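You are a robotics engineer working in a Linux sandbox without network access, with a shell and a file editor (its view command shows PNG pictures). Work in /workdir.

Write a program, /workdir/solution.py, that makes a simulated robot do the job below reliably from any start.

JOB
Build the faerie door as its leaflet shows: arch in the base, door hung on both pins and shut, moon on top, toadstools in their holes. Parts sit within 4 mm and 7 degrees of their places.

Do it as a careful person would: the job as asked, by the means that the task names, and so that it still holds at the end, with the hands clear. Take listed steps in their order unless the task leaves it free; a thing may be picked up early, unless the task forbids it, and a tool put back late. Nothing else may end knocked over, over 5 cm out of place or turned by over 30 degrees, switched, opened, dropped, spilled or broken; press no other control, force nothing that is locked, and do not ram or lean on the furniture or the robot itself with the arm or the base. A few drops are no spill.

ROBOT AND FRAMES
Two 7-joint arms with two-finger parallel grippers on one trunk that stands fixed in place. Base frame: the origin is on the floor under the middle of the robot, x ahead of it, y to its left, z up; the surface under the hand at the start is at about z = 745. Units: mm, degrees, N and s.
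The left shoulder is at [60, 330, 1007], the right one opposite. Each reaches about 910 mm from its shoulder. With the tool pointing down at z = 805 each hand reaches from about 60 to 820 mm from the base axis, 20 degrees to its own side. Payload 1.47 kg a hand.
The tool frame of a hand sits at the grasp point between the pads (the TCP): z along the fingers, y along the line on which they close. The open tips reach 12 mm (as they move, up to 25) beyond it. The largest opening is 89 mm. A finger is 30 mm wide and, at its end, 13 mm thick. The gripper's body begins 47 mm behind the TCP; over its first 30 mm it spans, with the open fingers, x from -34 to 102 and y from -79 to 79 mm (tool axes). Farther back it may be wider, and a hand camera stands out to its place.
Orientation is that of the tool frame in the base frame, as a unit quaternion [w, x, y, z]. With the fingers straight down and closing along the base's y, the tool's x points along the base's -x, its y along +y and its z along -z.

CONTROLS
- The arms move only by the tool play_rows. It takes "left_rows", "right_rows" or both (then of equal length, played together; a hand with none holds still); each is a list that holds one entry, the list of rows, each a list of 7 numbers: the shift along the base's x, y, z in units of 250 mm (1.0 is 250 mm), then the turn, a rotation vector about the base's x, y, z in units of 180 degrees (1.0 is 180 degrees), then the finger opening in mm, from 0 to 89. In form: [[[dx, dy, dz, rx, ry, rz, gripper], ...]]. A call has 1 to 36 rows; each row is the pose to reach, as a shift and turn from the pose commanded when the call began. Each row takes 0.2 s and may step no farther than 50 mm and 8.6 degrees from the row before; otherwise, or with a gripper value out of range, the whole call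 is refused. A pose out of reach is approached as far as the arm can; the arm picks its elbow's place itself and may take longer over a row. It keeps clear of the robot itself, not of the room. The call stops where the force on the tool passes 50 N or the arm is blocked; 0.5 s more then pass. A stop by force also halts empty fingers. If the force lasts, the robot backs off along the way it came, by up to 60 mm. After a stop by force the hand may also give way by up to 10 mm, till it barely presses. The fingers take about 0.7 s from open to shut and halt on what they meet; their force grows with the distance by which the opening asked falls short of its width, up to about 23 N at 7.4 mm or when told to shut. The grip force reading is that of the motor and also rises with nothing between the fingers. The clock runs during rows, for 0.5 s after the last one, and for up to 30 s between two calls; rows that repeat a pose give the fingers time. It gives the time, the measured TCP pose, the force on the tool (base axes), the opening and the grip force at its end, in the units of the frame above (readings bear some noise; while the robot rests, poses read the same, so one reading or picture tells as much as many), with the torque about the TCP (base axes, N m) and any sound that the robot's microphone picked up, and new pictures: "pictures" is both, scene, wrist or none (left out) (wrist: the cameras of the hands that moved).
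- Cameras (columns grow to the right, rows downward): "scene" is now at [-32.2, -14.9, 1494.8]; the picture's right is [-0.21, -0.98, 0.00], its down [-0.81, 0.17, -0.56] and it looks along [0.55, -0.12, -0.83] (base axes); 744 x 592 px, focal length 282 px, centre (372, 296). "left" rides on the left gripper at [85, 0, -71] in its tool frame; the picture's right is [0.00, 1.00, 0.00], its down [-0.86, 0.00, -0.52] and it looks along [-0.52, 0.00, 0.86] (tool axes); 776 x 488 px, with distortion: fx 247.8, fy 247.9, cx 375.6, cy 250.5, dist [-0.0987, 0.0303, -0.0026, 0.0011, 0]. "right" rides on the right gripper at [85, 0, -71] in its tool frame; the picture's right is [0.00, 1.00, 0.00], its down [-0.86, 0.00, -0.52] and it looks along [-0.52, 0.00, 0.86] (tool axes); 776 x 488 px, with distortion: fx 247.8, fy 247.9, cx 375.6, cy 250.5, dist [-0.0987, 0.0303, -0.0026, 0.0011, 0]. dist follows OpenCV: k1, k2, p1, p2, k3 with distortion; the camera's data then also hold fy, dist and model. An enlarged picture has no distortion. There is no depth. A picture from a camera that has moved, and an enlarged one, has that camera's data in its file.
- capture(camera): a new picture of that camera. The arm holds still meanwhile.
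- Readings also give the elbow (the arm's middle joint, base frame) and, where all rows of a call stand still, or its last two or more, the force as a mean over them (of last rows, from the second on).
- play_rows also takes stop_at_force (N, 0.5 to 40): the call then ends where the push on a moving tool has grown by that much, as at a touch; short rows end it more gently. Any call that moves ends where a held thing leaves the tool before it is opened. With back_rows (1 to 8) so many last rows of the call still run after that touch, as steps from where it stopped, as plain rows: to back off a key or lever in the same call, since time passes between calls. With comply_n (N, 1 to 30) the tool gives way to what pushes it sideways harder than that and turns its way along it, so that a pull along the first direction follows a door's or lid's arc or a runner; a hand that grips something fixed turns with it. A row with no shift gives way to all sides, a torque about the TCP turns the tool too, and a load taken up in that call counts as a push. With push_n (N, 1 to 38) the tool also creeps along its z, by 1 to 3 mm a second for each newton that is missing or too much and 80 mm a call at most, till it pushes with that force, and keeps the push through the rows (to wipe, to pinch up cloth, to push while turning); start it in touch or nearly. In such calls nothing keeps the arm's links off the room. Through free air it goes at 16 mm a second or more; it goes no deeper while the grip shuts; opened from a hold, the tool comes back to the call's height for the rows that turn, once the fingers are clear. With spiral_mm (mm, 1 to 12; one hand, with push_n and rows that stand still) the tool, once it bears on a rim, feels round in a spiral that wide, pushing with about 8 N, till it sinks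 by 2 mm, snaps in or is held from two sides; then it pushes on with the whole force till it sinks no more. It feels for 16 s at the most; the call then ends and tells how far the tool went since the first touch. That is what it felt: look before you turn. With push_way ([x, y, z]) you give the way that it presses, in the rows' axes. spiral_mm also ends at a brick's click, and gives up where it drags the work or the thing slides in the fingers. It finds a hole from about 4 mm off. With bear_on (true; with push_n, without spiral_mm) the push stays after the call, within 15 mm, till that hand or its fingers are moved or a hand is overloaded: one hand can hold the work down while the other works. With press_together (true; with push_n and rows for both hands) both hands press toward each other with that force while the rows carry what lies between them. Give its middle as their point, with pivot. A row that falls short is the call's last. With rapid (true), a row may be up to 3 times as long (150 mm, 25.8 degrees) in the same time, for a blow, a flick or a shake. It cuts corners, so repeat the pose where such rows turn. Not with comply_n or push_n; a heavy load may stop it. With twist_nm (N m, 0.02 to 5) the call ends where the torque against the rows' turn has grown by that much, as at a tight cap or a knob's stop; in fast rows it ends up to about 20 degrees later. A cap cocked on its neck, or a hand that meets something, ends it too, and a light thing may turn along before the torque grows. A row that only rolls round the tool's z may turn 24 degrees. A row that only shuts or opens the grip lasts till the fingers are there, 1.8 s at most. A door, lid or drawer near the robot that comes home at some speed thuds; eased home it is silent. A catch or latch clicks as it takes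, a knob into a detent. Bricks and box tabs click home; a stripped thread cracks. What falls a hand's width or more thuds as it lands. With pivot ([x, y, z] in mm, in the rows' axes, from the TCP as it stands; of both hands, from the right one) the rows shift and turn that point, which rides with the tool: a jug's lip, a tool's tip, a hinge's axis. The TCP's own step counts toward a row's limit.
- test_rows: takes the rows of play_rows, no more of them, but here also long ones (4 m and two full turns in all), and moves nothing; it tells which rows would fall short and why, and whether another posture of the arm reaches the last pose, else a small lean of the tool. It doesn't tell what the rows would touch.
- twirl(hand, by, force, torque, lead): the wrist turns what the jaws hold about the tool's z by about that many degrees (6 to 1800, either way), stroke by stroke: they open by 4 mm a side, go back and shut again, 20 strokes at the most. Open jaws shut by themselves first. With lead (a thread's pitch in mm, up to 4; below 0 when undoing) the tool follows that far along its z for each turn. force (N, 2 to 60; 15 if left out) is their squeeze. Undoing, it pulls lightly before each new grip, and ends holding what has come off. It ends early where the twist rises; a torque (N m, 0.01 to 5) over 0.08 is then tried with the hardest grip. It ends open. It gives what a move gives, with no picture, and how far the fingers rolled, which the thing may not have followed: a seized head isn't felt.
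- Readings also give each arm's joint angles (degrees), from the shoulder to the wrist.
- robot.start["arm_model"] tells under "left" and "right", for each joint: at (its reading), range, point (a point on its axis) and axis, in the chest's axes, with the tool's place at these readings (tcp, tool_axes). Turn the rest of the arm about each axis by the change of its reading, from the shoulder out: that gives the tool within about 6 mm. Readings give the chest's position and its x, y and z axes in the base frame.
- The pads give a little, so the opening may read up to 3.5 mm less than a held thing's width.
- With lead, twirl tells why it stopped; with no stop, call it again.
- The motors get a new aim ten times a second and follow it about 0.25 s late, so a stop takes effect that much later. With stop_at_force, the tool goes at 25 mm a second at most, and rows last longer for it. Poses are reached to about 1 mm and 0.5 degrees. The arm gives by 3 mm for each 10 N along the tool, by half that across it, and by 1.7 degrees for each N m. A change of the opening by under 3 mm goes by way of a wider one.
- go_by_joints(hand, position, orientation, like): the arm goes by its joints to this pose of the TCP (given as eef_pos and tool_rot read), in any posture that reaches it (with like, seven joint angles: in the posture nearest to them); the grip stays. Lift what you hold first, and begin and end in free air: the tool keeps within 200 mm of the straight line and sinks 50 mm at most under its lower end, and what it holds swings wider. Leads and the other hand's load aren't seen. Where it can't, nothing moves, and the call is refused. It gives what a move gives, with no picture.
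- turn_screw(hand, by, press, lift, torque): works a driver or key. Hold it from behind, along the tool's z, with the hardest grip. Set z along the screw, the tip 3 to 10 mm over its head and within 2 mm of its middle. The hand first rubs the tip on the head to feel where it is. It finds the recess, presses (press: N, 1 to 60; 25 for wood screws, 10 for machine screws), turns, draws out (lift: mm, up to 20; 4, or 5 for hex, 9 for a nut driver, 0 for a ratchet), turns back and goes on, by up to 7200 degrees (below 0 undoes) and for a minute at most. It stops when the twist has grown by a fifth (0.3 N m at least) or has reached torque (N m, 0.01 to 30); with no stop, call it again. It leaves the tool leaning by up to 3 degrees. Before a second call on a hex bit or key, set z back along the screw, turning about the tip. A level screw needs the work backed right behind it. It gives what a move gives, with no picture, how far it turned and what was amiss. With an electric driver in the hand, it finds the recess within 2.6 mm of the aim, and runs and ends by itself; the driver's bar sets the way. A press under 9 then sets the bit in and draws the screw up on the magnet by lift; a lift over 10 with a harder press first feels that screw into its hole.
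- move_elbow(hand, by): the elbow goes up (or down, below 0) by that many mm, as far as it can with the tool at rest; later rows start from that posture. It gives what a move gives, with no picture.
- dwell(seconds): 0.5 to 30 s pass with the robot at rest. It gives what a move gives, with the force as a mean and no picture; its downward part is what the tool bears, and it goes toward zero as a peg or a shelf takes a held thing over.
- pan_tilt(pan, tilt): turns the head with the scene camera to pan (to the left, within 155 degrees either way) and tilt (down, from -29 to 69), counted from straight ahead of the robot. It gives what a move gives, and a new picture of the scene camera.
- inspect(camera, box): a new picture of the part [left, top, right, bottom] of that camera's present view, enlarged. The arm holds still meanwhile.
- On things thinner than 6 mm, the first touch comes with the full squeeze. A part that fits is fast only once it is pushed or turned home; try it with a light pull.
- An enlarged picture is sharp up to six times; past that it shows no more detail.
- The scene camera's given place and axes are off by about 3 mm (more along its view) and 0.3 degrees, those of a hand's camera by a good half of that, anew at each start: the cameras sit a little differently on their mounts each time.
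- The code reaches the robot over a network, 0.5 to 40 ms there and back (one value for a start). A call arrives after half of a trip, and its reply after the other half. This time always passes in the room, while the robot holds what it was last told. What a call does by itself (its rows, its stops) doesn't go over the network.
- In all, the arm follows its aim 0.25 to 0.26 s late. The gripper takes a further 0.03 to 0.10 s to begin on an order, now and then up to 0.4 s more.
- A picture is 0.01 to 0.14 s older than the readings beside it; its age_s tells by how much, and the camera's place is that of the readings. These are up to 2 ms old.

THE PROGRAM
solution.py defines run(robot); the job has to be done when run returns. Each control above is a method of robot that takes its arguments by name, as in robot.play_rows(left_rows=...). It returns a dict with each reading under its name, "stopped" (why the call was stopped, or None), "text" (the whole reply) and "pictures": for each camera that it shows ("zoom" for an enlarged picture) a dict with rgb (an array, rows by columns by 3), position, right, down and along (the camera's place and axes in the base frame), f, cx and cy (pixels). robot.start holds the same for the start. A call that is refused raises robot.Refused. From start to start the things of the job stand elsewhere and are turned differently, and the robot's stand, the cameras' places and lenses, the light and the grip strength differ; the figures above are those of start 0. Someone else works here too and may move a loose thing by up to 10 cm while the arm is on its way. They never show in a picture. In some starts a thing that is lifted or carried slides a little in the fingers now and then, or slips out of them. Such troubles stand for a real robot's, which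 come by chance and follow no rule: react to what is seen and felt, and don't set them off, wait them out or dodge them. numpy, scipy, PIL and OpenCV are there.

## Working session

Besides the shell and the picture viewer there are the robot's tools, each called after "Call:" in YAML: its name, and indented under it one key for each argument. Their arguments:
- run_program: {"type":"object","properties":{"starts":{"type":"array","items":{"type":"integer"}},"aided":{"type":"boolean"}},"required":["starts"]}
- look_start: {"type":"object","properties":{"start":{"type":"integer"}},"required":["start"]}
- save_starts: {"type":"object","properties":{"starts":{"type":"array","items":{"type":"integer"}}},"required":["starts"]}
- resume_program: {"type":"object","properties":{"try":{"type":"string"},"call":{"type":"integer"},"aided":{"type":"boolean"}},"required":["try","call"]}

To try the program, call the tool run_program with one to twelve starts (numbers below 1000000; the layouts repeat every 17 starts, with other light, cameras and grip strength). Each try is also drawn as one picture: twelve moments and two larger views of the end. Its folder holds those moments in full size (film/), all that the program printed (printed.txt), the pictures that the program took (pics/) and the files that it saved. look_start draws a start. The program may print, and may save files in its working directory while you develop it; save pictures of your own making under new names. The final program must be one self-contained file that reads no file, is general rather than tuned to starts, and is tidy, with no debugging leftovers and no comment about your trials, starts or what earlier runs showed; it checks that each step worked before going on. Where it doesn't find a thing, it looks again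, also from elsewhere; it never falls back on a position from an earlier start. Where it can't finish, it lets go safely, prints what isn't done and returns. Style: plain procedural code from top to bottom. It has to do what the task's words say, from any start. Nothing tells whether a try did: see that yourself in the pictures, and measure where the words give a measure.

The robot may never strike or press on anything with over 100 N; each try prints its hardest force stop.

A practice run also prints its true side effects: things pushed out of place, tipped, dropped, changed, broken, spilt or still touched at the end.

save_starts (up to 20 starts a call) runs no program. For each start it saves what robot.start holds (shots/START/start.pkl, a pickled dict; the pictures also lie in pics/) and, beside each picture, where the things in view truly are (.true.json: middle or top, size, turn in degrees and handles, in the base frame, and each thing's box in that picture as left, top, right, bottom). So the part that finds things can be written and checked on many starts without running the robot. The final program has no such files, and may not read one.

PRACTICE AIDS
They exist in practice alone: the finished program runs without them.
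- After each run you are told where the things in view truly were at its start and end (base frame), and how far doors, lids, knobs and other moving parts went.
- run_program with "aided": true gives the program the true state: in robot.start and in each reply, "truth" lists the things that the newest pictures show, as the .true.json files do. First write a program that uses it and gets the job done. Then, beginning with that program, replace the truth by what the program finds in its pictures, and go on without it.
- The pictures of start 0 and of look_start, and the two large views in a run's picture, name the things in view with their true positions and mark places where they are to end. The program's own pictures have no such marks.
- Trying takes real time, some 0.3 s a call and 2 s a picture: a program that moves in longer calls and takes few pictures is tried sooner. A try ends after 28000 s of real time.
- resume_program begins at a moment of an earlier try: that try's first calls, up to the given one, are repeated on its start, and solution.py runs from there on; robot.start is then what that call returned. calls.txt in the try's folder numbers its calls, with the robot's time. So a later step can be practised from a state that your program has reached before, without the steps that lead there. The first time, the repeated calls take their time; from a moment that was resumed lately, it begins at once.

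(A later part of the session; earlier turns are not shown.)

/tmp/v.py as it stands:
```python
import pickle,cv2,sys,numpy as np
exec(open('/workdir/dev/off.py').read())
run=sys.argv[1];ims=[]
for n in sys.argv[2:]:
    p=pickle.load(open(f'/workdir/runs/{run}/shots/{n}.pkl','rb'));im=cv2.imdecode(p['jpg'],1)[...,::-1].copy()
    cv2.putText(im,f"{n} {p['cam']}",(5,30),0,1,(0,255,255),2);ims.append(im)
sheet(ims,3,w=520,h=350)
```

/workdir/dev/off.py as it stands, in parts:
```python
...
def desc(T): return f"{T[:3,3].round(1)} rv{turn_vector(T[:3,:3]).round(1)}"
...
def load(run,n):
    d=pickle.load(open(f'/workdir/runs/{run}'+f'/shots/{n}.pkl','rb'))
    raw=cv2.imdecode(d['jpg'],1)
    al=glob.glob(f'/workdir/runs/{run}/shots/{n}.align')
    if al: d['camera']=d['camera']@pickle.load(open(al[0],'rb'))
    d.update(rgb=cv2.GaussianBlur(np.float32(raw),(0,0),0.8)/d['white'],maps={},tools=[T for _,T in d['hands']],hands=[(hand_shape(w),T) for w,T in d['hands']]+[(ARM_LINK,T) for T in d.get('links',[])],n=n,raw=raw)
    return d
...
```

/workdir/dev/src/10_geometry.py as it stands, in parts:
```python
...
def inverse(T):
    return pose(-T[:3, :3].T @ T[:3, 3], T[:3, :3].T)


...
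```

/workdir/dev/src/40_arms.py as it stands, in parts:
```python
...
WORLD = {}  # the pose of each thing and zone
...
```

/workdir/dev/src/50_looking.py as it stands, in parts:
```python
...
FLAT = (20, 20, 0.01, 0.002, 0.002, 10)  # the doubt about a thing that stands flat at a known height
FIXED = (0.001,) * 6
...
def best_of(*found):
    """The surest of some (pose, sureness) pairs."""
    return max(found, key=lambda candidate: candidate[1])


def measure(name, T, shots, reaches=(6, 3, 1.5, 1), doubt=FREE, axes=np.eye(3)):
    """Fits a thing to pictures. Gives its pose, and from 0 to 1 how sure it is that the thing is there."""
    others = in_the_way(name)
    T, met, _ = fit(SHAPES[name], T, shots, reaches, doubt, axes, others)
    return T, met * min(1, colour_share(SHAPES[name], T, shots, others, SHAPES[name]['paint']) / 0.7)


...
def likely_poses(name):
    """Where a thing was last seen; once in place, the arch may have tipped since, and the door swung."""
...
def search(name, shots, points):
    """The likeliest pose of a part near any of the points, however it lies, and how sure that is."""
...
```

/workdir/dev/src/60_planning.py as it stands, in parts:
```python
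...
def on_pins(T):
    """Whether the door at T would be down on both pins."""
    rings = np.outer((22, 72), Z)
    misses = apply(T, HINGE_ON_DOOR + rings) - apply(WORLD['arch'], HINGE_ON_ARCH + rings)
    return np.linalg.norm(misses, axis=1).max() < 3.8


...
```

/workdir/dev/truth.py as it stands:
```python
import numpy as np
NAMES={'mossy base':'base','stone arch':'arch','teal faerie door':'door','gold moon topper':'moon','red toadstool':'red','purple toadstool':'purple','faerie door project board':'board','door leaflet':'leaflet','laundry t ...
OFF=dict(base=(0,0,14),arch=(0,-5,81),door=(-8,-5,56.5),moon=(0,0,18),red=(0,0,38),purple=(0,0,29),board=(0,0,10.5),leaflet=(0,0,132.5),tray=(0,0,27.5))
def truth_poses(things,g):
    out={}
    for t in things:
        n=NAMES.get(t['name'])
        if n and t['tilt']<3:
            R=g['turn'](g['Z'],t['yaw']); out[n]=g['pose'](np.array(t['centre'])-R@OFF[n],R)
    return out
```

```bash
cd /workdir; awk '/fit_part red/{f=1} f' runs/052_start177/log.txt | cut -c1-230 | head -40
```

```text
158  370s  fit_part red 
158  370s   locate red 
159  372s    play r 12 <479.1,87.6,950.2 yaw90.0 z(-0.000,-0.259,-0.97)> e [ 0.3  0.4 -0.3] 0.3 F [-0.3  0.3  0.2] w 88.3 q [ 34  38  24  68 -23  90 -32]   
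161  375s    play r 19 <509.3,57.8,950.2 yaw-0.0 z(-0.259,0.000,-0.97)> e [-0.5 -0.5  0.3] 0.4 F [-0.5 -0.2 -0.8] w 88.3 q [29 38 13 67  2 88 39]   
162  376s    measure red [#64,#65] <478.9,57.0,753.0 yaw112.2 z(-0.004,0.003,1.00)> sure 0.74 moved [3.2 3.7] 
162  377s    measure red [#64,#65] <477.0,55.7,879.2 yaw112.2 z(0.025,0.022,-1.00)> sure 0.58 moved [7.3 5.6] 
162  377s   locate -> True
162  379s    plan_move red -> [right,grasp(0, 0, 180)c0<0.0,0.0,69.3 yaw-90.0 z(0.000,0.000,-1.00)>,goal(base<68.0,-26.0,13.0 yaw40.0 z(0.000,0.000,1.00)>)] (2.3s)
162  379s   next_move red -> [red,right,grasp(0, 0, 180)c0<0.0,0.0,69.3 yaw-90.0 z(0.000,0.000,-1.00)>,goal(base<68.0,-26.0,13.0 yaw40.0 z(0.000,0.000,1.00)>)] (2.3s)
162  379s   take right red grasp(0, 0, 180)c0<0.0,0.0,69.3 yaw-90.0 z(0.000,0.000,-1.00)> 
163  382s    play r 21 <478.4,57.3,874.0 yaw37.2 z(0.004,-0.003,-1.00)> e [-0.2  0.6  0.5] 0.3 F [ 0.  -0.2 -0.1] w 61.7 q [ 28  25  17 100  -9  56  12]   
164  384s    measure red [#66] <478.4,57.2,753.0 yaw127.2 z(-0.004,0.002,1.00)> sure 0.74 moved [0.6 0. ] 
165  384s    play r 1 <478.0,57.5,864.0 yaw37.2 z(0.004,-0.002,-1.00)> e [ 0.1 -0.  -0. ] 0.3 F [ 0.1 -0.1 -0.2] w 61.7 q [ 28  26  17 101  -9  54  12]   
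166  386s    play r 11 <478.1,57.4,822.3 yaw37.2 z(0.004,-0.002,-1.00)> e [-0.  -0.  -0.5] 0.3 F [-0.7  0.6 -0.7] w 61.7 q [ 29  30  16 103 -10  49  13] 4  
167  387s    play r 6 <478.1,57.4,821.8 yaw37.1 z(-0.001,-0.003,-1.00)> e [ 0.3 -0.5  0.3] 0.5 F [ 0.9  0.  -0.3] w 47.7 q [ 28  30  16 103 -10  49  12]   
168  390s    play r 11 <478.4,56.9,847.1 yaw37.3 z(-0.002,0.006,-1.00)> e [-0.3 -0.2 -0.7] 0.0 F [-0.1  0.4 -0.5] w 47.7 q [ 28  27  17 102  -9  52  12]   
168  390s   put right goal(base<68.0,-26.0,13.0 yaw40.0 z(0.000,0.000,1.00)>) 
171  394s    hold red #67 [0.48, 0.62] shift [ 0.9 -1.  -1.8] turn [-0.1  0.4  0. ] [0.47, 0.47, 0.47] 
172  397s    HEARD heard: thud
172  397s    !! put the red left the fingers
172  397s   recover 
173  400s    play r 13 <477.7,57.0,1086.1 yaw37.2 z(0.001,-0.002,-1.00)> e [-0.4  0.  -0.7] 0.2 F [0.8 0.2 0. ] w 0.2 q [29 21 18 72 -6 89  9]   
173  400s   locate red 
173  400s    survey 
174  404s     play r 21 <553.0,131.3,1008.5 yaw-0.0 z(0.000,0.000,-1.00)> e [ 0.1 -0.6  0.9] 0.1 F [ 0.1 -1.2 -0.1] w 89.1 q [ 41  58  10  21  -9 101  45]   
175  405s     route <553.1,130.7,1009.4 yaw0.0 z(0.000,-0.002,-1.00)> <517.0,-10.6,990.8 yaw90.0 z(-0.000,-0.259,-0.97)> None 0.1s
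175  405s     route <553.1,130.7,1009.4 yaw0.0 z(0.000,-0.002,-1.00)> <517.5,-207.2,990.8 yaw-90.0 z(0.000,0.259,-0.97)> None 0.1s
175  405s     route <553.1,130.7,1009.4 yaw0.0 z(0.000,-0.002,-1.00)> <517.0,-72.5,1008.5 yaw90.0 z(0.000,0.000,-1.00)> None 0.2s
175  405s     route <553.1,130.7,1009.4 yaw0.0 z(0.000,-0.002,-1.00)> <517.0,18.9,1031.1 yaw90.0 z(-0.000,-0.259,-0.97)> None 0.1s
176  410s     play r 20 <516.7,109.4,990.8 yaw90.0 z(-0.000,-0.259,-0.97)> e [-0.2 -0.6  0.3] 0.2 F [ 0.1 -0.5  0.7] w 89.1 q [ 49  58  -4  23  -7 109 -45]   
177  411s     measure base [#70,#71] <615.5,-77.5,753.8 yaw91.3 z(-0.000,-0.000,1.00)> sure 0.56 moved [0.5 0.4] 
177  411s     measure board [#70,#71] <517.6,10.2,744.6 yaw-89.6 z(-0.000,0.000,1.00)> sure 0.40 moved [1.1 0.2] 
178  412s     play r 7 <473.2,75.0,1080.1 yaw89.8 z(0.001,-0.259,-0.97)> e [ 43.4  33.8 -89. ] 0.0 F [0.2 0.2 0.4] w 89.1 q [ 49  58  -4  23  -7 109 -45]   
179  413s     play r 6 <473.3,67.2,1081.1 yaw89.8 z(0.001,-0.259,-0.97)> e [-0.7  0.2 -0.8] 0.3 F [ 0.3 -0.1 -0.9] w 89.1 q [ 49  35  -1  48 -10 108 -44]   
182  419s     align base [-1.  -0.3  0.4] [0.02, 0.05, -0.12] 0.65
182  419s     measure leaflet [#72] <821.1,100.3,745.0 yaw-91.2 z(0.000,0.000,1.00)> sure 0.37 moved [1.  0.2] 
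182  419s     measure door [#70,#71,#72] <596.0,-78.4,785.7 yaw92.5 z(-0.015,0.019,1.00)> sure 0.47 moved [0.7 1. ] 
182  423s     search red -> [<753.1,-122.2,827.6 yaw-167.2 z(-0.300,0.737,-0.61)>,0.14] (3.5s)
182  423s     measure purple [#70,#71,#72] <382.1,-120.5,753.2 yaw100.0 z(-0.069,-0.029,1.00)> sure 0.41 moved [5.1 4.8] 
182  423s     measure moon [#70,#71,#72] <582.4,-76.6,921.1 yaw91.4 z(-0.011,0.002,1.00)> sure 0.56 moved [0.9 0.8] 
```

```bash
cd /workdir; awk '/fit_part door/{f=1} f' runs/052_start174/log.txt | grep -v ' play ' | cut -c1-250 | head -70
```

```text
 74  163s  fit_part door 
 74  163s   locate door 
 78  172s    measure door [#29,#30] <428.4,183.8,754.7 yaw-88.7 z(-0.004,-0.000,1.00)> sure 0.61 moved [1.4 1.8] 
 78  172s    measure door [#29,#30] <429.3,184.2,754.4 yaw91.4 z(-0.015,-0.006,1.00)> sure 0.35 moved [1.4 2. ] 
 78  172s   locate -> True
 78  173s    plan_move door -> [left,grasp(0, 0, 0)c4<0.0,0.0,104.4 yaw180.0 z(0.000,0.000,-1.00)>,goal(arch<-27.0,-59.3,18.0 yaw-70.0 z(0.000,0.000,1.00)>)] (0.9s)
 78  173s   next_move door -> [door,left,grasp(0, 0, 0)c4<0.0,0.0,104.4 yaw180.0 z(0.000,0.000,-1.00)>,goal(arch<-27.0,-59.3,18.0 yaw-70.0 z(0.000,0.000,1.00)>)] (0.9s)
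 78  173s   take left door grasp(0, 0, 0)c4<0.0,0.0,104.4 yaw180.0 z(0.000,0.000,-1.00)> 
 80  177s    measure door [#31] <427.4,183.3,754.7 yaw-89.8 z(-0.004,-0.000,1.00)> sure 0.81 moved [1.2 1.1] 
 86  184s   put left goal(arch<-27.0,-59.3,18.0 yaw-70.0 z(0.000,0.000,1.00)>) 
 89  187s    hold door #32 [0.53, 0.54] shift [ 0.6 -0.3 -0.5] turn [-0.2  0.1  0. ] [0.63, 0.63, 0.63] 
 93  207s    measure arch [#35] <564.2,-18.5,767.8 yaw-8.4 z(0.002,-0.003,1.00)> sure 0.80 moved [0.9 0.1] 
 93  207s    measure arch [#35] <564.2,-18.5,767.8 yaw-8.4 z(0.002,-0.003,1.00)> sure 0.80 moved [0.9 0.1] 
 93  207s    line_up left goal(arch<-27.0,-59.3,18.0 yaw-70.0 z(0.000,0.000,1.00)>) 
 96  211s     hold door #36 [0.78, 0.64] shift [-0.8 -0.2  0.3] turn [ 0.1 -0.1 -0. ] [0.82, 0.82, 0.82] 
101  218s     hold door #39 [0.77, 0.59] shift [-0.2  0.3 -0.5] turn [-0.1  0.2 -0. ] [0.78, 0.78, 0.79] 
102  220s    lower left goal(arch<-27.0,-59.3,18.0 yaw-70.0 z(0.000,0.000,1.00)>) False 
106  226s     hold door #42 [0.74, 0.62] shift [-0.1 -0.4  1. ] turn [ 0.1 -0.1  0.4] [0.7, 0.7, 0.7] 
106  226s    lower -> True
106  226s    let_go left 
108  229s   locate door 
113  238s    measure arch [#45,#46] <563.9,-20.1,767.7 yaw-8.4 z(0.005,-0.009,1.00)> sure 0.40 moved [1.7 0.4] 
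113  238s    measure arch [#45,#46] <563.4,-21.8,767.8 yaw-7.8 z(0.004,-0.010,1.00)> sure 0.44 moved [3.4 0.8] 
113  238s    measure arch [#45,#46] <564.8,-19.7,767.8 yaw-8.5 z(0.012,0.085,1.00)> sure 0.17 moved [1.3 0.2] 
113  238s    measure arch [#45,#46] <564.5,-20.7,767.8 yaw-8.4 z(0.011,0.086,1.00)> sure 0.14 moved [2.2 0.1] 
113  238s    measure arch [#45,#46] <564.1,-20.3,767.7 yaw-8.3 z(0.002,-0.005,1.00)> sure 0.39 moved [1.9 0.3] 
113  238s    measure arch [#45,#46] <563.5,-21.9,767.7 yaw-7.7 z(0.002,-0.008,1.00)> sure 0.43 moved [3.5 0.8] 
113  238s    measure arch [#45,#46] <565.1,-15.5,767.8 yaw-8.5 z(-0.015,-0.085,1.00)> sure 0.34 moved [3.1 0.2] 
113  238s    measure arch [#45,#46] <565.4,-14.9,767.7 yaw-8.6 z(-0.015,-0.078,1.00)> sure 0.48 moved [3.7 0.5] 
113  238s    measure door [#45,#46] <528.6,-73.6,784.4 yaw-78.8 z(0.006,-0.045,1.00)> sure 0.41 moved [4.6 2.2] 
113  239s    measure door [#45,#46] <529.4,-69.4,784.8 yaw100.7 z(0.002,-0.113,0.99)> sure 0.27 moved [4.2 2.1] 
113  239s    measure door [#45,#46] <561.8,-22.2,782.0 yaw-0.8 z(0.027,-0.085,1.00)> sure 0.02 moved [7. 8.] 
113  239s    measure door [#45,#46] <562.1,-29.2,774.2 yaw173.4 z(0.020,0.115,0.99)> sure 0.03 moved [10.6 11.5] 
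113  239s    measure door [#45,#46] <561.9,-41.6,787.7 yaw-17.6 z(-0.002,-0.008,1.00)> sure 0.01 moved [8.9 5.1] 
113  239s    measure door [#45,#46] <560.1,-39.9,785.1 yaw171.0 z(0.008,0.014,1.00)> sure 0.02 moved [7.1 7.9] 
113  239s    measure door [#45,#46] <561.1,-39.6,785.2 yaw-18.9 z(0.009,-0.052,1.00)> sure 0.01 moved [2.  2.6] 
113  239s    measure door [#45,#46] <561.5,-37.8,781.1 yaw161.3 z(-0.044,-0.041,1.00)> sure 0.02 moved [2.9 3.4] 
113  239s    measure door [#45,#46] <559.3,-41.8,784.2 yaw-26.3 z(0.009,-0.099,1.00)> sure 0.01 moved [1.6 1.8] 
113  239s    measure door [#45,#46] <557.7,-36.8,783.4 yaw151.5 z(-0.006,-0.159,0.99)> sure 0.01 moved [6.6 5.2] 
113  239s    measure door [#45,#46] <557.7,-51.5,785.2 yaw-33.7 z(-0.005,-0.044,1.00)> sure 0.01 moved [4.7 2.3] 
113  239s    measure door [#45,#46] <556.6,-41.0,784.7 yaw147.0 z(-0.009,-0.165,0.99)> sure 0.01 moved [6.8 5.1] 
113  239s    measure door [#45,#46] <553.2,-53.4,783.6 yaw-39.5 z(0.022,-0.071,1.00)> sure 0.01 moved [3.1 2.3] 
113  239s    measure door [#45,#46] <556.8,-49.7,781.8 yaw142.1 z(-0.067,-0.066,1.00)> sure 0.02 moved [2.5 3.2] 
113  239s    measure door [#45,#46] <549.9,-55.4,781.2 yaw-45.9 z(0.026,-0.102,0.99)> sure 0.02 moved [3.  3.1] 
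113  239s    measure door [#45,#46] <555.9,-57.0,778.0 yaw136.2 z(-0.093,-0.019,1.00)> sure 0.03 moved [5.7 5.7] 
113  239s    measure door [#45,#46] <547.0,-62.9,783.7 yaw-52.4 z(0.011,-0.052,1.00)> sure 0.02 moved [4.6 2.8] 
113  240s    measure door [#45,#46] <552.5,-63.6,780.9 yaw129.2 z(-0.058,-0.012,1.00)> sure 0.02 moved [5.6 4.5] 
113  240s    measure door [#45,#46] <542.2,-61.6,783.1 yaw-54.8 z(0.007,-0.091,1.00)> sure 0.04 moved [3.7 2.2] 
113  240s    measure door [#45,#46] <551.6,-68.2,785.3 yaw124.2 z(-0.128,-0.025,0.99)> sure 0.05 moved [9.1 7.3] 
113  240s    measure door [#45,#46] <540.4,-73.5,786.2 yaw-62.8 z(-0.013,-0.030,1.00)> sure 0.05 moved [9.5 2.8] 
113  240s    measure door [#45,#46] <539.3,-68.2,782.5 yaw118.6 z(-0.021,-0.043,1.00)> sure 0.06 moved [3.8 2.4] 
113  240s    measure door [#45,#46] <535.8,-72.4,780.4 yaw-71.0 z(-0.030,-0.043,1.00)> sure 0.13 moved [5.  3.2] 
113  240s    measure door [#45,#46] <535.6,-70.6,778.2 yaw109.9 z(-0.051,0.009,1.00)> sure 0.11 moved [4.5 5.6] 
113  240s    measure door [#45,#46] <528.8,-71.1,785.0 yaw-78.6 z(0.004,-0.074,1.00)> sure 0.44 moved [5.7 4.2] 
113  240s    measure door [#45,#46] <529.3,-64.9,782.0 yaw101.8 z(0.002,-0.127,0.99)> sure 0.27 moved [5.9 4.8] 
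113  240s    measure door [#45,#46] <528.6,-73.6,784.4 yaw-78.8 z(0.006,-0.045,1.00)> sure 0.40 moved [4.4 2.9] 
113  240s    measure door [#45,#46] <529.4,-69.4,784.8 yaw100.7 z(0.002,-0.114,0.99)> sure 0.27 moved [4.6 2.6] 
113  240s    measure door [#45,#46] <523.7,-75.9,783.4 yaw-85.2 z(0.014,-0.020,1.00)> sure 0.08 moved [4.7 3.9] 
113  240s    measure door [#45,#46] <524.3,-78.5,780.0 yaw94.4 z(-0.005,0.032,1.00)> sure 0.03 moved [6.5 6.4] 
113  240s    measure door [#45,#46] <522.3,-71.7,782.5 yaw-86.1 z(-0.039,-0.099,0.99)> sure 0.01 moved [4.7 6.7] 
113  240s    measure door [#45,#46] <521.5,-71.4,779.0 yaw92.2 z(-0.065,-0.188,0.98)> sure 0.01 moved [3.9 8.3] 
113  241s    measure door [#45,#46] <516.0,-72.5,781.0 yaw-96.8 z(-0.072,-0.151,0.99)> sure 0.01 moved [2.9 5.6] 
113  241s    measure door [#45,#46] <517.1,-72.6,785.7 yaw85.8 z(-0.064,-0.190,0.98)> sure 0.01 moved [6.5 8.3] 
113  241s    measure door [#45,#46] <513.1,-73.6,785.6 yaw-101.3 z(-0.082,-0.114,0.99)> sure 0.00 moved [7.2 5.4] 
113  241s    measure door [#45,#46] <511.6,-72.4,783.7 yaw76.1 z(-0.078,-0.128,0.99)> sure 0.00 moved [4.7 4.7] 
113  241s    measure door [#45,#46] <502.5,-73.8,786.0 yaw-111.9 z(-0.011,-0.043,1.00)> sure 0.00 moved [6.3 2.4] 
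113  241s    measure door [#45,#46] <506.9,-64.2,778.0 yaw69.5 z(-0.063,-0.198,0.98)> sure 0.00 moved [7.9 7.5] 
113  241s    measure door [#45,#46] <500.8,-74.0,786.3 yaw-116.1 z(-0.030,-0.025,1.00)> sure 0.00 moved [7.7 3.2] 
113  241s    measure door [#45,#46] <500.1,-64.7,781.5 yaw63.0 z(-0.026,-0.150,0.99)> sure 0.00 moved [4.8 4.2] 
113  241s    measure door [#45,#46] <492.1,-68.7,785.5 yaw-120.4 z(0.046,-0.075,1.00)> sure 0.00 moved [5.5 4.1] 
```

```bash
cd /workdir; awk '/fit_part door/{f=1} f' runs/052_start174/log.txt | grep -v ' play ' | grep -v 'sure 0\.[012]' | cut -c1-200 | sed -n '30,130p'; python3 /tmp/v.py 052_start174 42 43 44 45 46 47
```

```text
113  240s    measure door [#45,#46] <528.6,-73.6,784.4 yaw-78.8 z(0.006,-0.045,1.00)> sure 0.40 moved [4.4 2.9] 
113  244s    search door -> [<539.4,-69.1,818.9 yaw-71.0 z(-0.145,-0.283,0.95)>,0.20] (2.5s)
113  244s   locate -> True
113  246s    plan_move door -> None (2.2s)
113  249s    plan_move door -> None (3.1s)
113  252s    plan_move door -> None (3.2s)
113  253s    plan_move door -> [right,grasp(0, 0, 0)c4<0.0,0.0,104.4 yaw180.0 z(0.000,0.000,-1.00)>,goal(board<-130.0,-40.0,9.0 yaw0.0 z(0.000,0.000,1.00)>)] (0.3s)
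113  253s   next_move door -> [door,right,grasp(0, 0, 0)c4<0.0,0.0,104.4 yaw180.0 z(0.000,0.000,-1.00)>,goal(board<-130.0,-40.0,9.0 yaw0.0 z(0.000,0.000,1.00)>)] (8.8s)
113  253s   take right door grasp(0, 0, 0)c4<0.0,0.0,104.4 yaw180.0 z(0.000,0.000,-1.00)> 
119  269s    measure door [#47] <528.3,-70.5,785.0 yaw-78.3 z(0.004,-0.074,1.00)> sure 0.82 moved [0.8 0.3] 
124  278s   put right goal(board<-130.0,-40.0,9.0 yaw0.0 z(0.000,0.000,1.00)>) 
127  281s    hold door #48 [0.77, 0.66] shift [-1.7  0.8  0.5] turn [-0.3 -1.2 -0.6] [0.79, 0.79, 0.79] 
130  299s    measure board [#51] <468.6,53.3,744.9 yaw-90.0 z(-0.000,0.000,1.00)> sure 0.51 moved [1.3 0.2] 
130  299s    measure board [#51] <468.6,53.3,744.9 yaw-90.0 z(-0.000,0.000,1.00)> sure 0.51 moved [1.3 0.2] 
130  299s    line_up right goal(board<-130.0,-40.0,9.0 yaw0.0 z(0.000,0.000,1.00)>) 
133  302s     hold door #52 [0.57, 0.59] shift [-0.4 -0.2  0. ] turn [-0.  -0.2  0.3] [0.64, 0.64, 0.64] 
134  303s    lower right goal(board<-130.0,-40.0,9.0 yaw0.0 z(0.000,0.000,1.00)>) False 
138  310s     hold door #55 [0.59, 0.57] shift [ 0.1  0.6 -0.3] turn [-0.3 -0.1 -0.1] [0.59, 0.59, 0.59] 
138  310s    lower -> True
138  310s    let_go right 
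140  312s   locate door 
144  321s    measure door [#58,#59] <428.0,183.7,753.8 yaw-90.4 z(-0.004,0.001,1.00)> sure 0.64 moved [1.5 0.3] 
144  321s    measure door [#58,#59] <428.1,182.9,753.8 yaw89.8 z(-0.005,0.012,1.00)> sure 0.48 moved [1.6 0.5] 
144  321s   locate -> True
144  325s    plan_move door -> None (3.2s)
144  328s    plan_move door -> None (3.9s)
144  334s    plan_move door -> None (5.1s)
144  334s    locate moon 
149  350s     measure moon [#60,#61] <462.9,114.9,755.4 yaw142.1 z(-0.003,-0.006,1.00)> sure 0.72 moved [0.8 1.1] 
149  350s     measure moon [#60,#61] <462.9,114.9,755.4 yaw142.1 z(-0.003,-0.006,1.00)> sure 0.72 moved [ 8.4 16.5] 
149  350s     measure moon [#60,#61] <462.9,114.9,755.4 yaw142.1 z(-0.003,-0.006,1.00)> sure 0.72 moved [ 8.2 15.5] 
149  350s     measure moon [#60,#61] <463.0,114.9,755.4 yaw142.1 z(-0.004,-0.008,1.00)> sure 0.71 moved [16.4 32.5] 
149  350s     measure moon [#60,#61] <464.1,114.1,754.7 yaw142.9 z(-0.062,0.024,1.00)> sure 0.56 moved [15.1 27.8] 
149  350s    locate -> True
149  352s    plan_move moon -> [right,grasp(0, 0, 180)c14<9.0,0.0,27.7 yaw0.0 z(0.000,0.000,-1.00)>,goal(board<0.0,-60.1,17.2 yaw90.0 z(-0.000,-0.914,0.41)>)] (1.9s)
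149  352s   next_move door -> [moon,right,grasp(0, 0, 180)c14<9.0,0.0,27.7 yaw0.0 z(0.000,0.000,-1.00)>,goal(board<0.0,-60.1,17.2 yaw90.0 z(-0.000,-0.914,0.41)>)] (31.0s)
149  352s   take right moon grasp(0, 0, 180)c14<9.0,0.0,27.7 yaw0.0 z(0.000,0.000,-1.00)> 
152  360s    measure moon [#62] <462.2,115.2,755.4 yaw141.8 z(-0.003,-0.006,1.00)> sure 0.70 moved [0.8 0.3] 
157  368s   put right goal(board<0.0,-60.1,17.2 yaw90.0 z(-0.000,-0.914,0.41)>) 
160  371s    hold moon #63 [0.6, 0.65] shift [-2.1  0.1  1.6] turn [ 0.2  0.9 -0. ] [0.83, 0.32, 0.49, 0.84] 
164  401s    measure board [#66] <467.1,55.0,744.7 yaw-89.8 z(0.000,0.000,1.00)> sure 0.46 moved [2.2 0.2] 
164  401s    measure board [#66] <467.1,55.0,744.7 yaw-89.8 z(0.000,0.000,1.00)> sure 0.46 moved [2.2 0.2] 
164  401s    line_up right goal(board<0.0,-60.1,17.2 yaw90.0 z(-0.000,-0.914,0.41)>) 
167  405s     hold moon #67 [0.47, 0.54] shift [ 0.9 -0.1 -0.9] turn [ 0.2 -0.6  0.1] [0.7, 0.35, 0.26, 0.71, 0.71] 
169  408s    lower right goal(board<0.0,-60.1,17.2 yaw90.0 z(-0.000,-0.914,0.41)>) False 
170  410s    lower -> True
170  410s    let_go right 
172  413s   locate door 
178  427s    measure door [#70,#71] <426.6,184.0,753.7 yaw-90.0 z(0.005,-0.002,1.00)> sure 0.65 moved [1.4 0.6] 
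178  427s    measure door [#70,#71] <426.5,183.6,753.7 yaw89.8 z(0.006,0.002,1.00)> sure 0.41 moved [1.5 0.6] 
178  427s   locate -> True
178  430s    plan_move door -> None (3.1s)
178  435s    plan_move door -> None (4.8s)
178  440s    plan_move door -> None (4.8s)
178  440s    locate moon 
182  457s     measure moon [#72,#73] <408.1,55.2,762.7 yaw1.0 z(-0.919,-0.011,0.39)> sure 0.80 moved [1.3 1.1] 
182  457s     measure moon [#72,#73] <408.1,55.2,762.7 yaw1.0 z(-0.919,-0.011,0.39)> sure 0.80 moved [ 7.2 15.1] 
182  457s     measure moon [#72,#73] <408.1,55.2,762.7 yaw1.0 z(-0.919,-0.011,0.40)> sure 0.80 moved [ 9.6 16.9] 
182  457s     measure moon [#72,#73] <408.2,55.1,763.0 yaw0.4 z(-0.921,-0.003,0.39)> sure 0.75 moved [15.2 30.7] 
182  457s     measure moon [#72,#73] <408.0,55.2,762.5 yaw0.5 z(-0.914,-0.010,0.40)> sure 0.72 moved [17.6 32.3] 
182  457s    locate -> True
182  458s    plan_move moon -> [right,grasp(0, 40, 180)c20<12.0,0.0,29.1 yaw0.0 z(-0.643,0.000,-0.77)>,goal(board<-0.1,-100.1,9.0 yaw30.0 z(0.000,0.000,1.00)>)] (0.6s)
182  458s   next_move door -> [moon,right,grasp(0, 40, 180)c20<12.0,0.0,29.1 yaw0.0 z(-0.643,0.000,-0.77)>,goal(board<-0.1,-100.1,9.0 yaw30.0 z(0.000,0.000,1.00)>)] (30.6s)
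182  458s   take right moon grasp(0, 40, 180)c20<12.0,0.0,29.1 yaw0.0 z(-0.643,0.000,-0.77)> 
184  463s    measure moon [#74] <407.4,55.3,762.7 yaw0.9 z(-0.919,-0.009,0.40)> sure 0.76 moved [0.7 0.1] 
189  470s   put right goal(board<-0.1,-100.1,9.0 yaw30.0 z(0.000,0.000,1.00)>) 
192  473s    hold moon #75 [0.39, 0.59] shift [-0.4 -0.   0.7] turn [-0.1 -0.4  0.1] [0.86, 0.35, 0.85, 0.85] 
195  486s    measure board [#78] <467.1,54.4,744.6 yaw-90.1 z(0.000,0.000,1.00)> sure 0.32 moved [0.6 0.3] 
195  486s    measure board [#78] <467.1,54.4,744.6 yaw-90.1 z(0.000,0.000,1.00)> sure 0.32 moved [0.6 0.3] 
195  486s    line_up right goal(board<-0.1,-100.1,9.0 yaw30.0 z(0.000,0.000,1.00)>) 
198  490s     hold moon #79 [0.47, 0.71] shift [-0.1  0.1 -0. ] turn [-0.2 -0.1  0. ] [0.76, 0.76, 0.78] 
200  492s    lower right goal(board<-0.1,-100.1,9.0 yaw30.0 z(0.000,0.000,1.00)>) False 
201  494s    lower -> True
201  494s    let_go right 
203  496s   locate door 
207  507s    measure door [#82,#83] <427.8,183.5,754.2 yaw-89.7 z(-0.001,-0.003,1.00)> sure 0.35 moved [1.3 0.5] 
207  508s    search door -> [<420.4,157.0,839.9 yaw75.7 z(-0.100,0.732,-0.67)>,0.20] (1.0s)
207  508s   locate -> True
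207  510s    plan_move door -> None (2.4s)
207  514s    plan_move door -> None (4.1s)
207  521s    plan_move door -> None (6.3s)
207  521s    locate moon 
211  532s     measure moon [#84,#85] <366.9,54.3,754.9 yaw-59.6 z(0.001,0.005,1.00)> sure 0.77 moved [0.9 0.6] 
211  532s     measure moon [#84,#85] <366.9,54.3,754.9 yaw-59.6 z(0.001,0.006,1.00)> sure 0.77 moved [ 7.6 15.8] 
211  532s     measure moon [#84,#85] <366.9,54.3,754.9 yaw-59.6 z(0.001,0.005,1.00)> sure 0.77 moved [ 9.1 16.2] 
211  532s     measure moon [#84,#85] <368.2,52.0,754.9 yaw-59.3 z(-0.044,0.083,1.00)> sure 0.60 moved [13.2 26.7] 
211  532s     measure moon [#84,#85] <366.8,54.4,754.9 yaw-59.6 z(0.002,0.004,1.00)> sure 0.77 moved [17.2 32.1] 
211  532s    locate -> True
211  533s    plan_move moon -> [right,grasp(0, 40, 0)c20<12.0,0.0,29.1 yaw180.0 z(-0.643,0.000,-0.77)>,goal(board<0.0,-85.1,17.2 yaw90.0 z(-0.000,-0.914,0.41)>)] (0.8s)
211  533s   next_move door -> [moon,right,grasp(0, 40, 0)c20<12.0,0.0,29.1 yaw180.0 z(-0.643,0.000,-0.77)>,goal(board<0.0,-85.1,17.2 yaw90.0 z(-0.000,-0.914,0.41)>)] (25.8s)
211  533s   take right moon grasp(0, 40, 0)c20<12.0,0.0,29.1 yaw180.0 z(-0.643,0.000,-0.77)> 
214  542s    measure moon [#86] <367.4,53.5,754.9 yaw-59.9 z(0.001,0.006,1.00)> sure 0.74 moved [1.  0.3] 
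219  549s   put right goal(board<0.0,-85.1,17.2 yaw90.0 z(-0.000,-0.914,0.41)>) 
222  552s    hold moon #87 [0.5, 0.73] shift [ 1.6 -0.3  0.9] turn [-0.1 -0.3  0.1] [0.68, 0.21, 0.68] 
225  560s    measure board [#90] <468.0,54.4,744.7 yaw-89.9 z(0.000,-0.000,1.00)> sure 0.40 moved [0.9 0.2] 
225  560s    measure board [#90] <468.0,54.4,744.7 yaw-89.9 z(0.000,-0.000,1.00)> sure 0.40 moved [0.9 0.2] 
225  560s    line_up right goal(board<0.0,-85.1,17.2 yaw90.0 z(-0.000,-0.914,0.41)>) 
228  563s     hold moon #91 [0.41, 0.58] shift [-1.   0.1  0.2] turn [ 0.1  0.9 -0.1] [0.76, 0.36, 0.35, 0.44, 0.76] 
229  565s    lower right goal(board<0.0,-85.1,17.2 yaw90.0 z(-0.000,-0.914,0.41)>) False 
230  566s    lower -> True
230  566s    let_go right 
```

View /tmp/a.png

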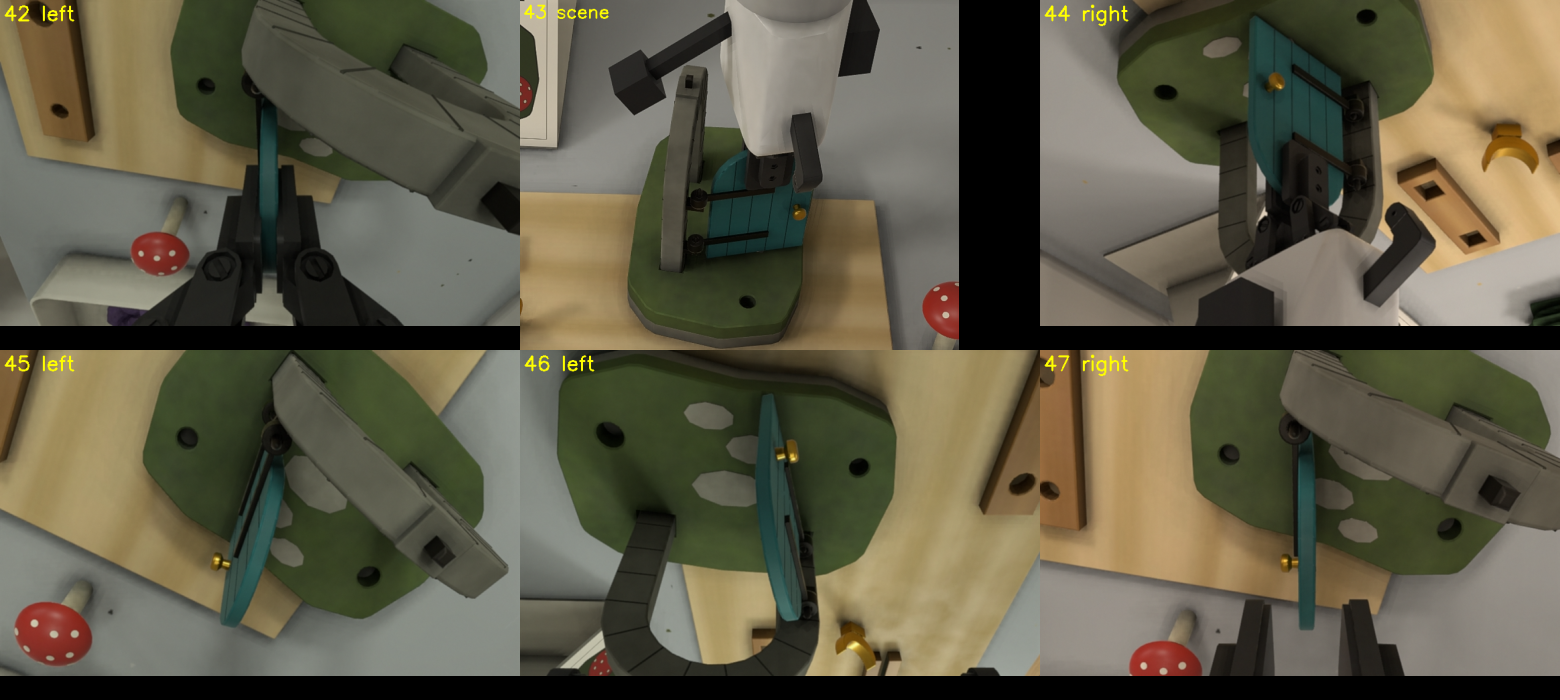

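```bash
cd /workdir; cat > /tmp/t4.py <<'E'
import sys,re,os
exec(open('/workdir/dev/off.py').read())
exec(''.join(open(f).read() for f in sorted(glob.glob('/workdir/dev/src/[4567]*.py'))))
run='052_start174'
def raw(n):
    d=load(run,n); d['camera']=pickle.load(open(f'/workdir/runs/{run}/shots/{n}.pkl','rb'))['camera']; return d
for n in (45,46,47):
    s=raw(n); WORLD.clear(); WORLD.update(raw(45)['world'])
    print(n,'base',measure('base',WORLD['base'],[s],(1.5,),FIXED)[1], measure('base',WORLD['base'],[s],(3,2,1),FLAT)[1])
    for g in likely_poses('arch'):
        T,q=measure('arch',g,[s],(10,6,3,2,1),(1,1,.15,.3,.3,.5)); print('  ',desc(inverse(WORLD['base'])@T),round(q,2))
E
python3 /tmp/t4.py; sed -n '/^106/,/^113 /p' runs/052_start174/log.txt | cut -c1-200 | head -20; ls runs/052_start177; sed -n '170,175p' runs/052_start177/calls.txt;  sed -n '255,260p' runs/052_start169/calls.txt
```

```text
45 base 0.6975042129776521 0.8406846098656787
   [-1.3 28.5 13.7] rv[0.5 0.2 0.7] 0.31
   [-1.5 33.2 13.7] rv[-5.   0.   0.1] 0.04
   [-1.5 28.3 13.6] rv[ 0.3 -0.   0.7] 0.29
   [-1.5 35.9 13.6] rv[ 4.6  0.  -0.2] 0.33
46 base 0.4819742892351632 0.7889622192176
   [-1.2 30.8 13.6] rv[0.2 0.2 0.1] 0.57
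   [-0.7 31.1 13.7] rv[-5.1 -0.  -0. ] 0.2
   [-1.  30.8 13.6] rv[0.1 0.1 0.1] 0.55
   [-0.8 35.9 13.7] rv[ 5.  -0.1  0.1] 0.52
47 base 0.700976958851932 0.8603190241164224
   [-1.8 28.6 13.7] rv[0.4 0.2 0.7] 0.26
   [-1.3 32.1 13.6] rv[-5.   0.   0.1] 0.06
   [-1.7 28.5 13.7] rv[0.3 0.  0.7] 0.25
   [-1.1 35.9 13.6] rv[ 4.6 -0.  -0.8] 0.28
106  226s     hold door #42 [0.74, 0.62] shift [-0.1 -0.4  1. ] turn [ 0.1 -0.1  0.4] [0.7, 0.7, 0.7] 
106  226s    lower -> True
106  226s    let_go left 
107  228s     play l 6 <529.6,-73.0,890.9 yaw101.6 z(-0.010,0.003,-1.00)> e [0.  0.1 0. ] 0.5 F [-0.1  0.6  0.1] w 19.9 q [ 30  34  14  84  -8  64 147]   
108  229s     play l 10 <530.1,-73.2,943.7 yaw101.6 z(-0.010,0.003,-1.00)> e [0.1 0.5 0.9] 0.2 F [-0.3  0.7 -0.1] w 19.9 q [ 30  32  14  78  -8  72 146]   
108  229s   locate door 
109  230s    play l 8 <529.6,-78.0,975.2 yaw120.0 z(0.000,0.000,-1.00)> e [-0.4 -0.7 -0.6] 0.4 F [-0.4 -0.3  0.1] w 88.5 q [ 34  32  11  73  -6  76 164]   
112  237s    play l 49 <529.7,-106.0,971.5 yaw-90.0 z(0.000,0.259,-0.97)> e [0.6 0.5 0.2] 0.4 F [ 0.1  0.3 -0.6] w 88.5 q [ 40  60  30  25 -35 109 -39]   
113  238s    measure arch [#45,#46] <563.9,-20.1,767.7 yaw-8.4 z(0.005,-0.009,1.00)> sure 0.40 moved [1.7 0.4] 
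calls.txt
film
film.png
fits.pkl
log.txt
pics
printed.txt
shots
solution.py
170 413.8 s inspect
171 413.8 s inspect
172 416.5 s play_rows
173 419.8 s play_rows
174 424.7 s play_rows
175 424.7 s inspect
255 538.7 s inspect
256 538.7 s inspect
257 545.5 s play_rows
258 548.8 s play_rows
259 556.6 s play_rows
260 556.6 s inspect
```

View /workdir/runs/052_start177/film.png

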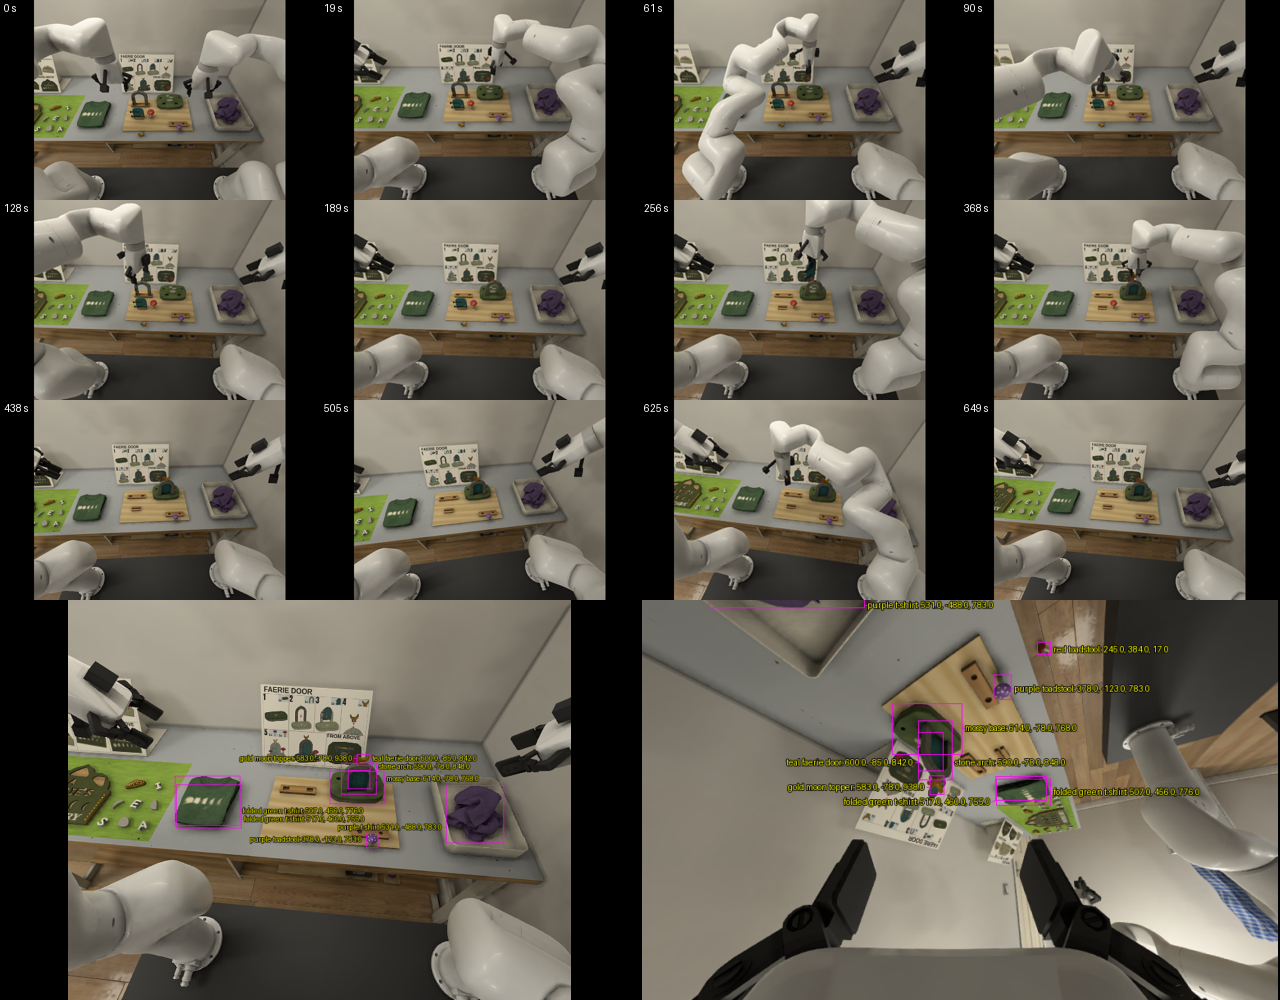

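```bash
cd /workdir; cat > /tmp/t4.py <<'E'
import sys,re,os
exec(open('/workdir/dev/off.py').read())
exec(''.join(open(f).read() for f in sorted(glob.glob('/workdir/dev/src/[4567]*.py'))))
run='052_start174'
def raw(n):
    d=load(run,n); d['camera']=pickle.load(open(f'/workdir/runs/{run}/shots/{n}.pkl','rb'))['camera']; return d
for ns in ((45,),(46,),(47,),(45,46),(45,46,47)):
    s=[raw(n) for n in ns]; WORLD.clear(); WORLD.update(raw(45)['world'])
    best=best_of(*[measure('arch',g,s,(6,3,2,1)) for g in likely_poses('arch')])
    print(ns,desc(inverse(WORLD['base'])@best[0]),round(best[1],2))
    print('    door',[(desc(inverse(best[0])@T),round(q,2),on_pins(T)) for T,q in [measure('door',WORLD['door'],s)]])
E
python3 /tmp/t4.py; cat dev/src/20_shapes.py | sed -n 1,60p; grep -n "def upright" -A6 dev/src/*.py;  grep -h "measure arch" runs/04[134]_start*/log.txt runs/052*/log.txt | grep -E "sure 0\.[5-9]" | python3 -c "
import sys,re,numpy as np
v=[np.degrees(np.hypot(*map(float,re.search(r'z\(([-\d.]+),([-\d.]+)',l).groups()))) for l in sys.stdin]
print(np.histogram(v,[0,.5,1,1.5,2,2.5,3,3.5,4,4.5,5,5.5,6,7,10,90])[0])"
```

```text
(45,) [ 0.8 32.1 14.1] rv[ 2.6 -1.   0.1] 0.73
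    door [('[-28.4 -59.5  16.6] rv[ -1.    0.9 -70. ]', 0.52, np.False_)]
(46,) [-0.8 34.  13.6] rv[ 2.7 -0.   0.1] 0.77
    door [('[-27.9 -59.5  19. ] rv[ -0.5   0.4 -70. ]', 0.63, np.True_)]
(47,) [ 1.5 32.  13.7] rv[ 2.4 -1.1  0. ] 0.67
    door [('[-31.8 -54.8  22.5] rv[  0.1   3.5 -70.5]', 0.74, np.False_)]
(45, 46) [-1.6 32.3 14.7] rv[2.6 0.3 0.1] 0.66
    door [('[-27.2 -58.   18.3] rv[  0.3   0.3 -69.8]', 0.54, np.True_)]
(45, 46, 47) [-1.5 32.4 14.6] rv[ 2.6  0.2 -0.1] 0.66
    door [('[-27.2 -58.2  18.1] rv[  0.    0.4 -69.8]', 0.61, np.True_)]
# In a part's own frame x points to the right, y to the back and z up from its foot.
HINGE_ON_ARCH = np.array([-47.0, -16.45, 18])
HINGE_ON_DOOR = np.array([-47.1, -4.1, 0])


def arch_shape():
    x, y, _ = HINGE_ON_ARCH
    outer, inner = ([(r, 0), *arc(0, 94.3, r, 0, 180, 14), (-r, 0)] for r in (56, 34.1))
    solids = band(outer, inner, 8, 1, 'stone')
    solids += [block((-8.8, 8.8), (-8, 8), (148, 153), 'stone'), block((-2.4, 2.4), (-2.4, 2.4), (153, 161.5), 'iron')]
    for ledge, tip in ((36, 47.1), (86, 101.2)):
        solids += [block((x - 4.4, x + 4.4), (y - 4.3, -8), (ledge - 4.3, ledge), 'iron'),
                   lathe(x, y, [(1.9, ledge), (1.9, tip - 2), (0.7, tip)], 'iron', 8)]
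    return make_shape(solids)


def door_shape():
    x, y, _ = HINGE_ON_DOOR
    solids = [slab([(-37, 0), (37, 0), *arc(0, 76, 37, 0, 180, 12)], (-2.9, 2.9), 'teal')]
    for z in (22, 72):
        solids += [block((x + 4, 8), (-5, -2.9), (z - 3, z + 3), 'iron'),
                   lathe(x, y, [(5.95, z - 4), (5.95, z + 4)], 'iron')]
    knob = lathe(27.1, 48, [(5, 9), (5, 12), (3, 13)], 'gold', 12)['hull'].points
    return make_shape(solids + [solid(knob @ turn(X, 90).T, 'gold')], step=1.5, skin_step=2)


def moon_shape():
    solids = band(arc(0, 29.85, 20.05, 164, 376, 14), arc(0, 39.1, 18.4, 189, 351, 14), 5.5, 0.8, 'gold')
    return make_shape(solids + [block((-8.95, 8.95), (-6.95, 6.95), (0, 10.9), 'gold')], step=1, skin_step=2)


def toadstool_shape(paint, radius, stem, neck, rim, top):
    cap = [(0.93 * radius, neck), *arc(0, rim, (radius, top - rim), 0, 78, 6), (0.1, top)]
    stalk = [(stem - 0.8, 0), (stem, 0.8), (stem, neck)]
    shape = make_shape([lathe(0, 0, cap, paint, 24), lathe(0, 0, stalk, 'cream', 12)], step=1.5, skin_step=2.5)
    return dict(shape, round=True)


def base_shape():
    left = [(-49.7, -65.8), (-82.6, -57.2), (-89, -51.5), (-100.7, -11.6), (-96.1, 37.7), (-91.2, 46.2), (-71, 63)]
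    right = [(51.8, -66.7), (86.6, -54), (91.1, -47.5), (99.9, -8), (94.6, 40.8), (92, 47.3), (70, 63.9)]
    solids = [solid([(k * x, k * y, z) for x, y in half + [(0, -61.8), (0, 68)] for k, z in layers], paint)
              for paint, layers in (('moss', ((1, 13), (1, 27), (0.985, 28))), ('plain', ((1, 0), (1, 13))))
              for half in (left, right)]
    holes = [oblong(-45, 32, 23.2, 17.3), oblong(45, 32, 23.2, 17.3), arc(-73.9, -28, 5.8), arc(68, -26, 7.6)]
    stones = [arc(-0.1, -2, (22.9, 12.7), sides=9), arc(-12.1, -29.9, (16.1, 8.95), sides=9),
              arc(13.9, -45.9, (13.4, 7.45), sides=9)]
    patches = [e for hole in holes for e in patch(hole, 27.2, 'moss')]
    patches += [e for stone in stones for e in patch(stone, 28.8, 'moss')]
    return make_shape(solids, patches, step=3, skin_step=8)


def board_shape():
    racks = [((-198, -62), (53, 87)), ((-158, -96.5), (-56, -43.7)), ((-158, -96.5), (-36.4, -24.3)),
             ((75, 195), (-112, -78.4))]
    solids = [block((-230, 230), (-140, 140), (0, 9), 'wood')] + [block(xs, ys, (9, 21), 'wood') for xs, ys in racks]
    holes = [arc(100, -95.2, 7.8), arc(170, -95.2, 5.9)]
    shape = make_shape(solids, [e for hole in holes for e in patch(hole, 21, 'wood')], step=5, skin_step=16)
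    around = [(x, y, 0, *Z, PAINTS.index('table')) for x in range(-275, 276, 10) for y in range(-185, 186, 10)
              if abs(x) > 235 or abs(y) > 145]
dev/src/10_geometry.py:47:def upright(T):
dev/src/10_geometry.py-48-    return pose(T[:3, 3], turn(Z, np.degrees(np.arctan2(T[1, 0], T[0, 0]))))
dev/src/10_geometry.py-49-
dev/src/10_geometry.py-50-
dev/src/10_geometry.py-51-def between(A, B, share):
dev/src/10_geometry.py-52-    spin = turn(turn_vector(B[:3, :3] @ A[:3, :3].T), share)
dev/src/10_geometry.py-53-    return pose(A[:3, 3] + share * (B[:3, 3] - A[:3, 3]), spin @ A[:3, :3])
[733  27  23  27   5   1   0   4   1   0   0   0   0   0   0]
```

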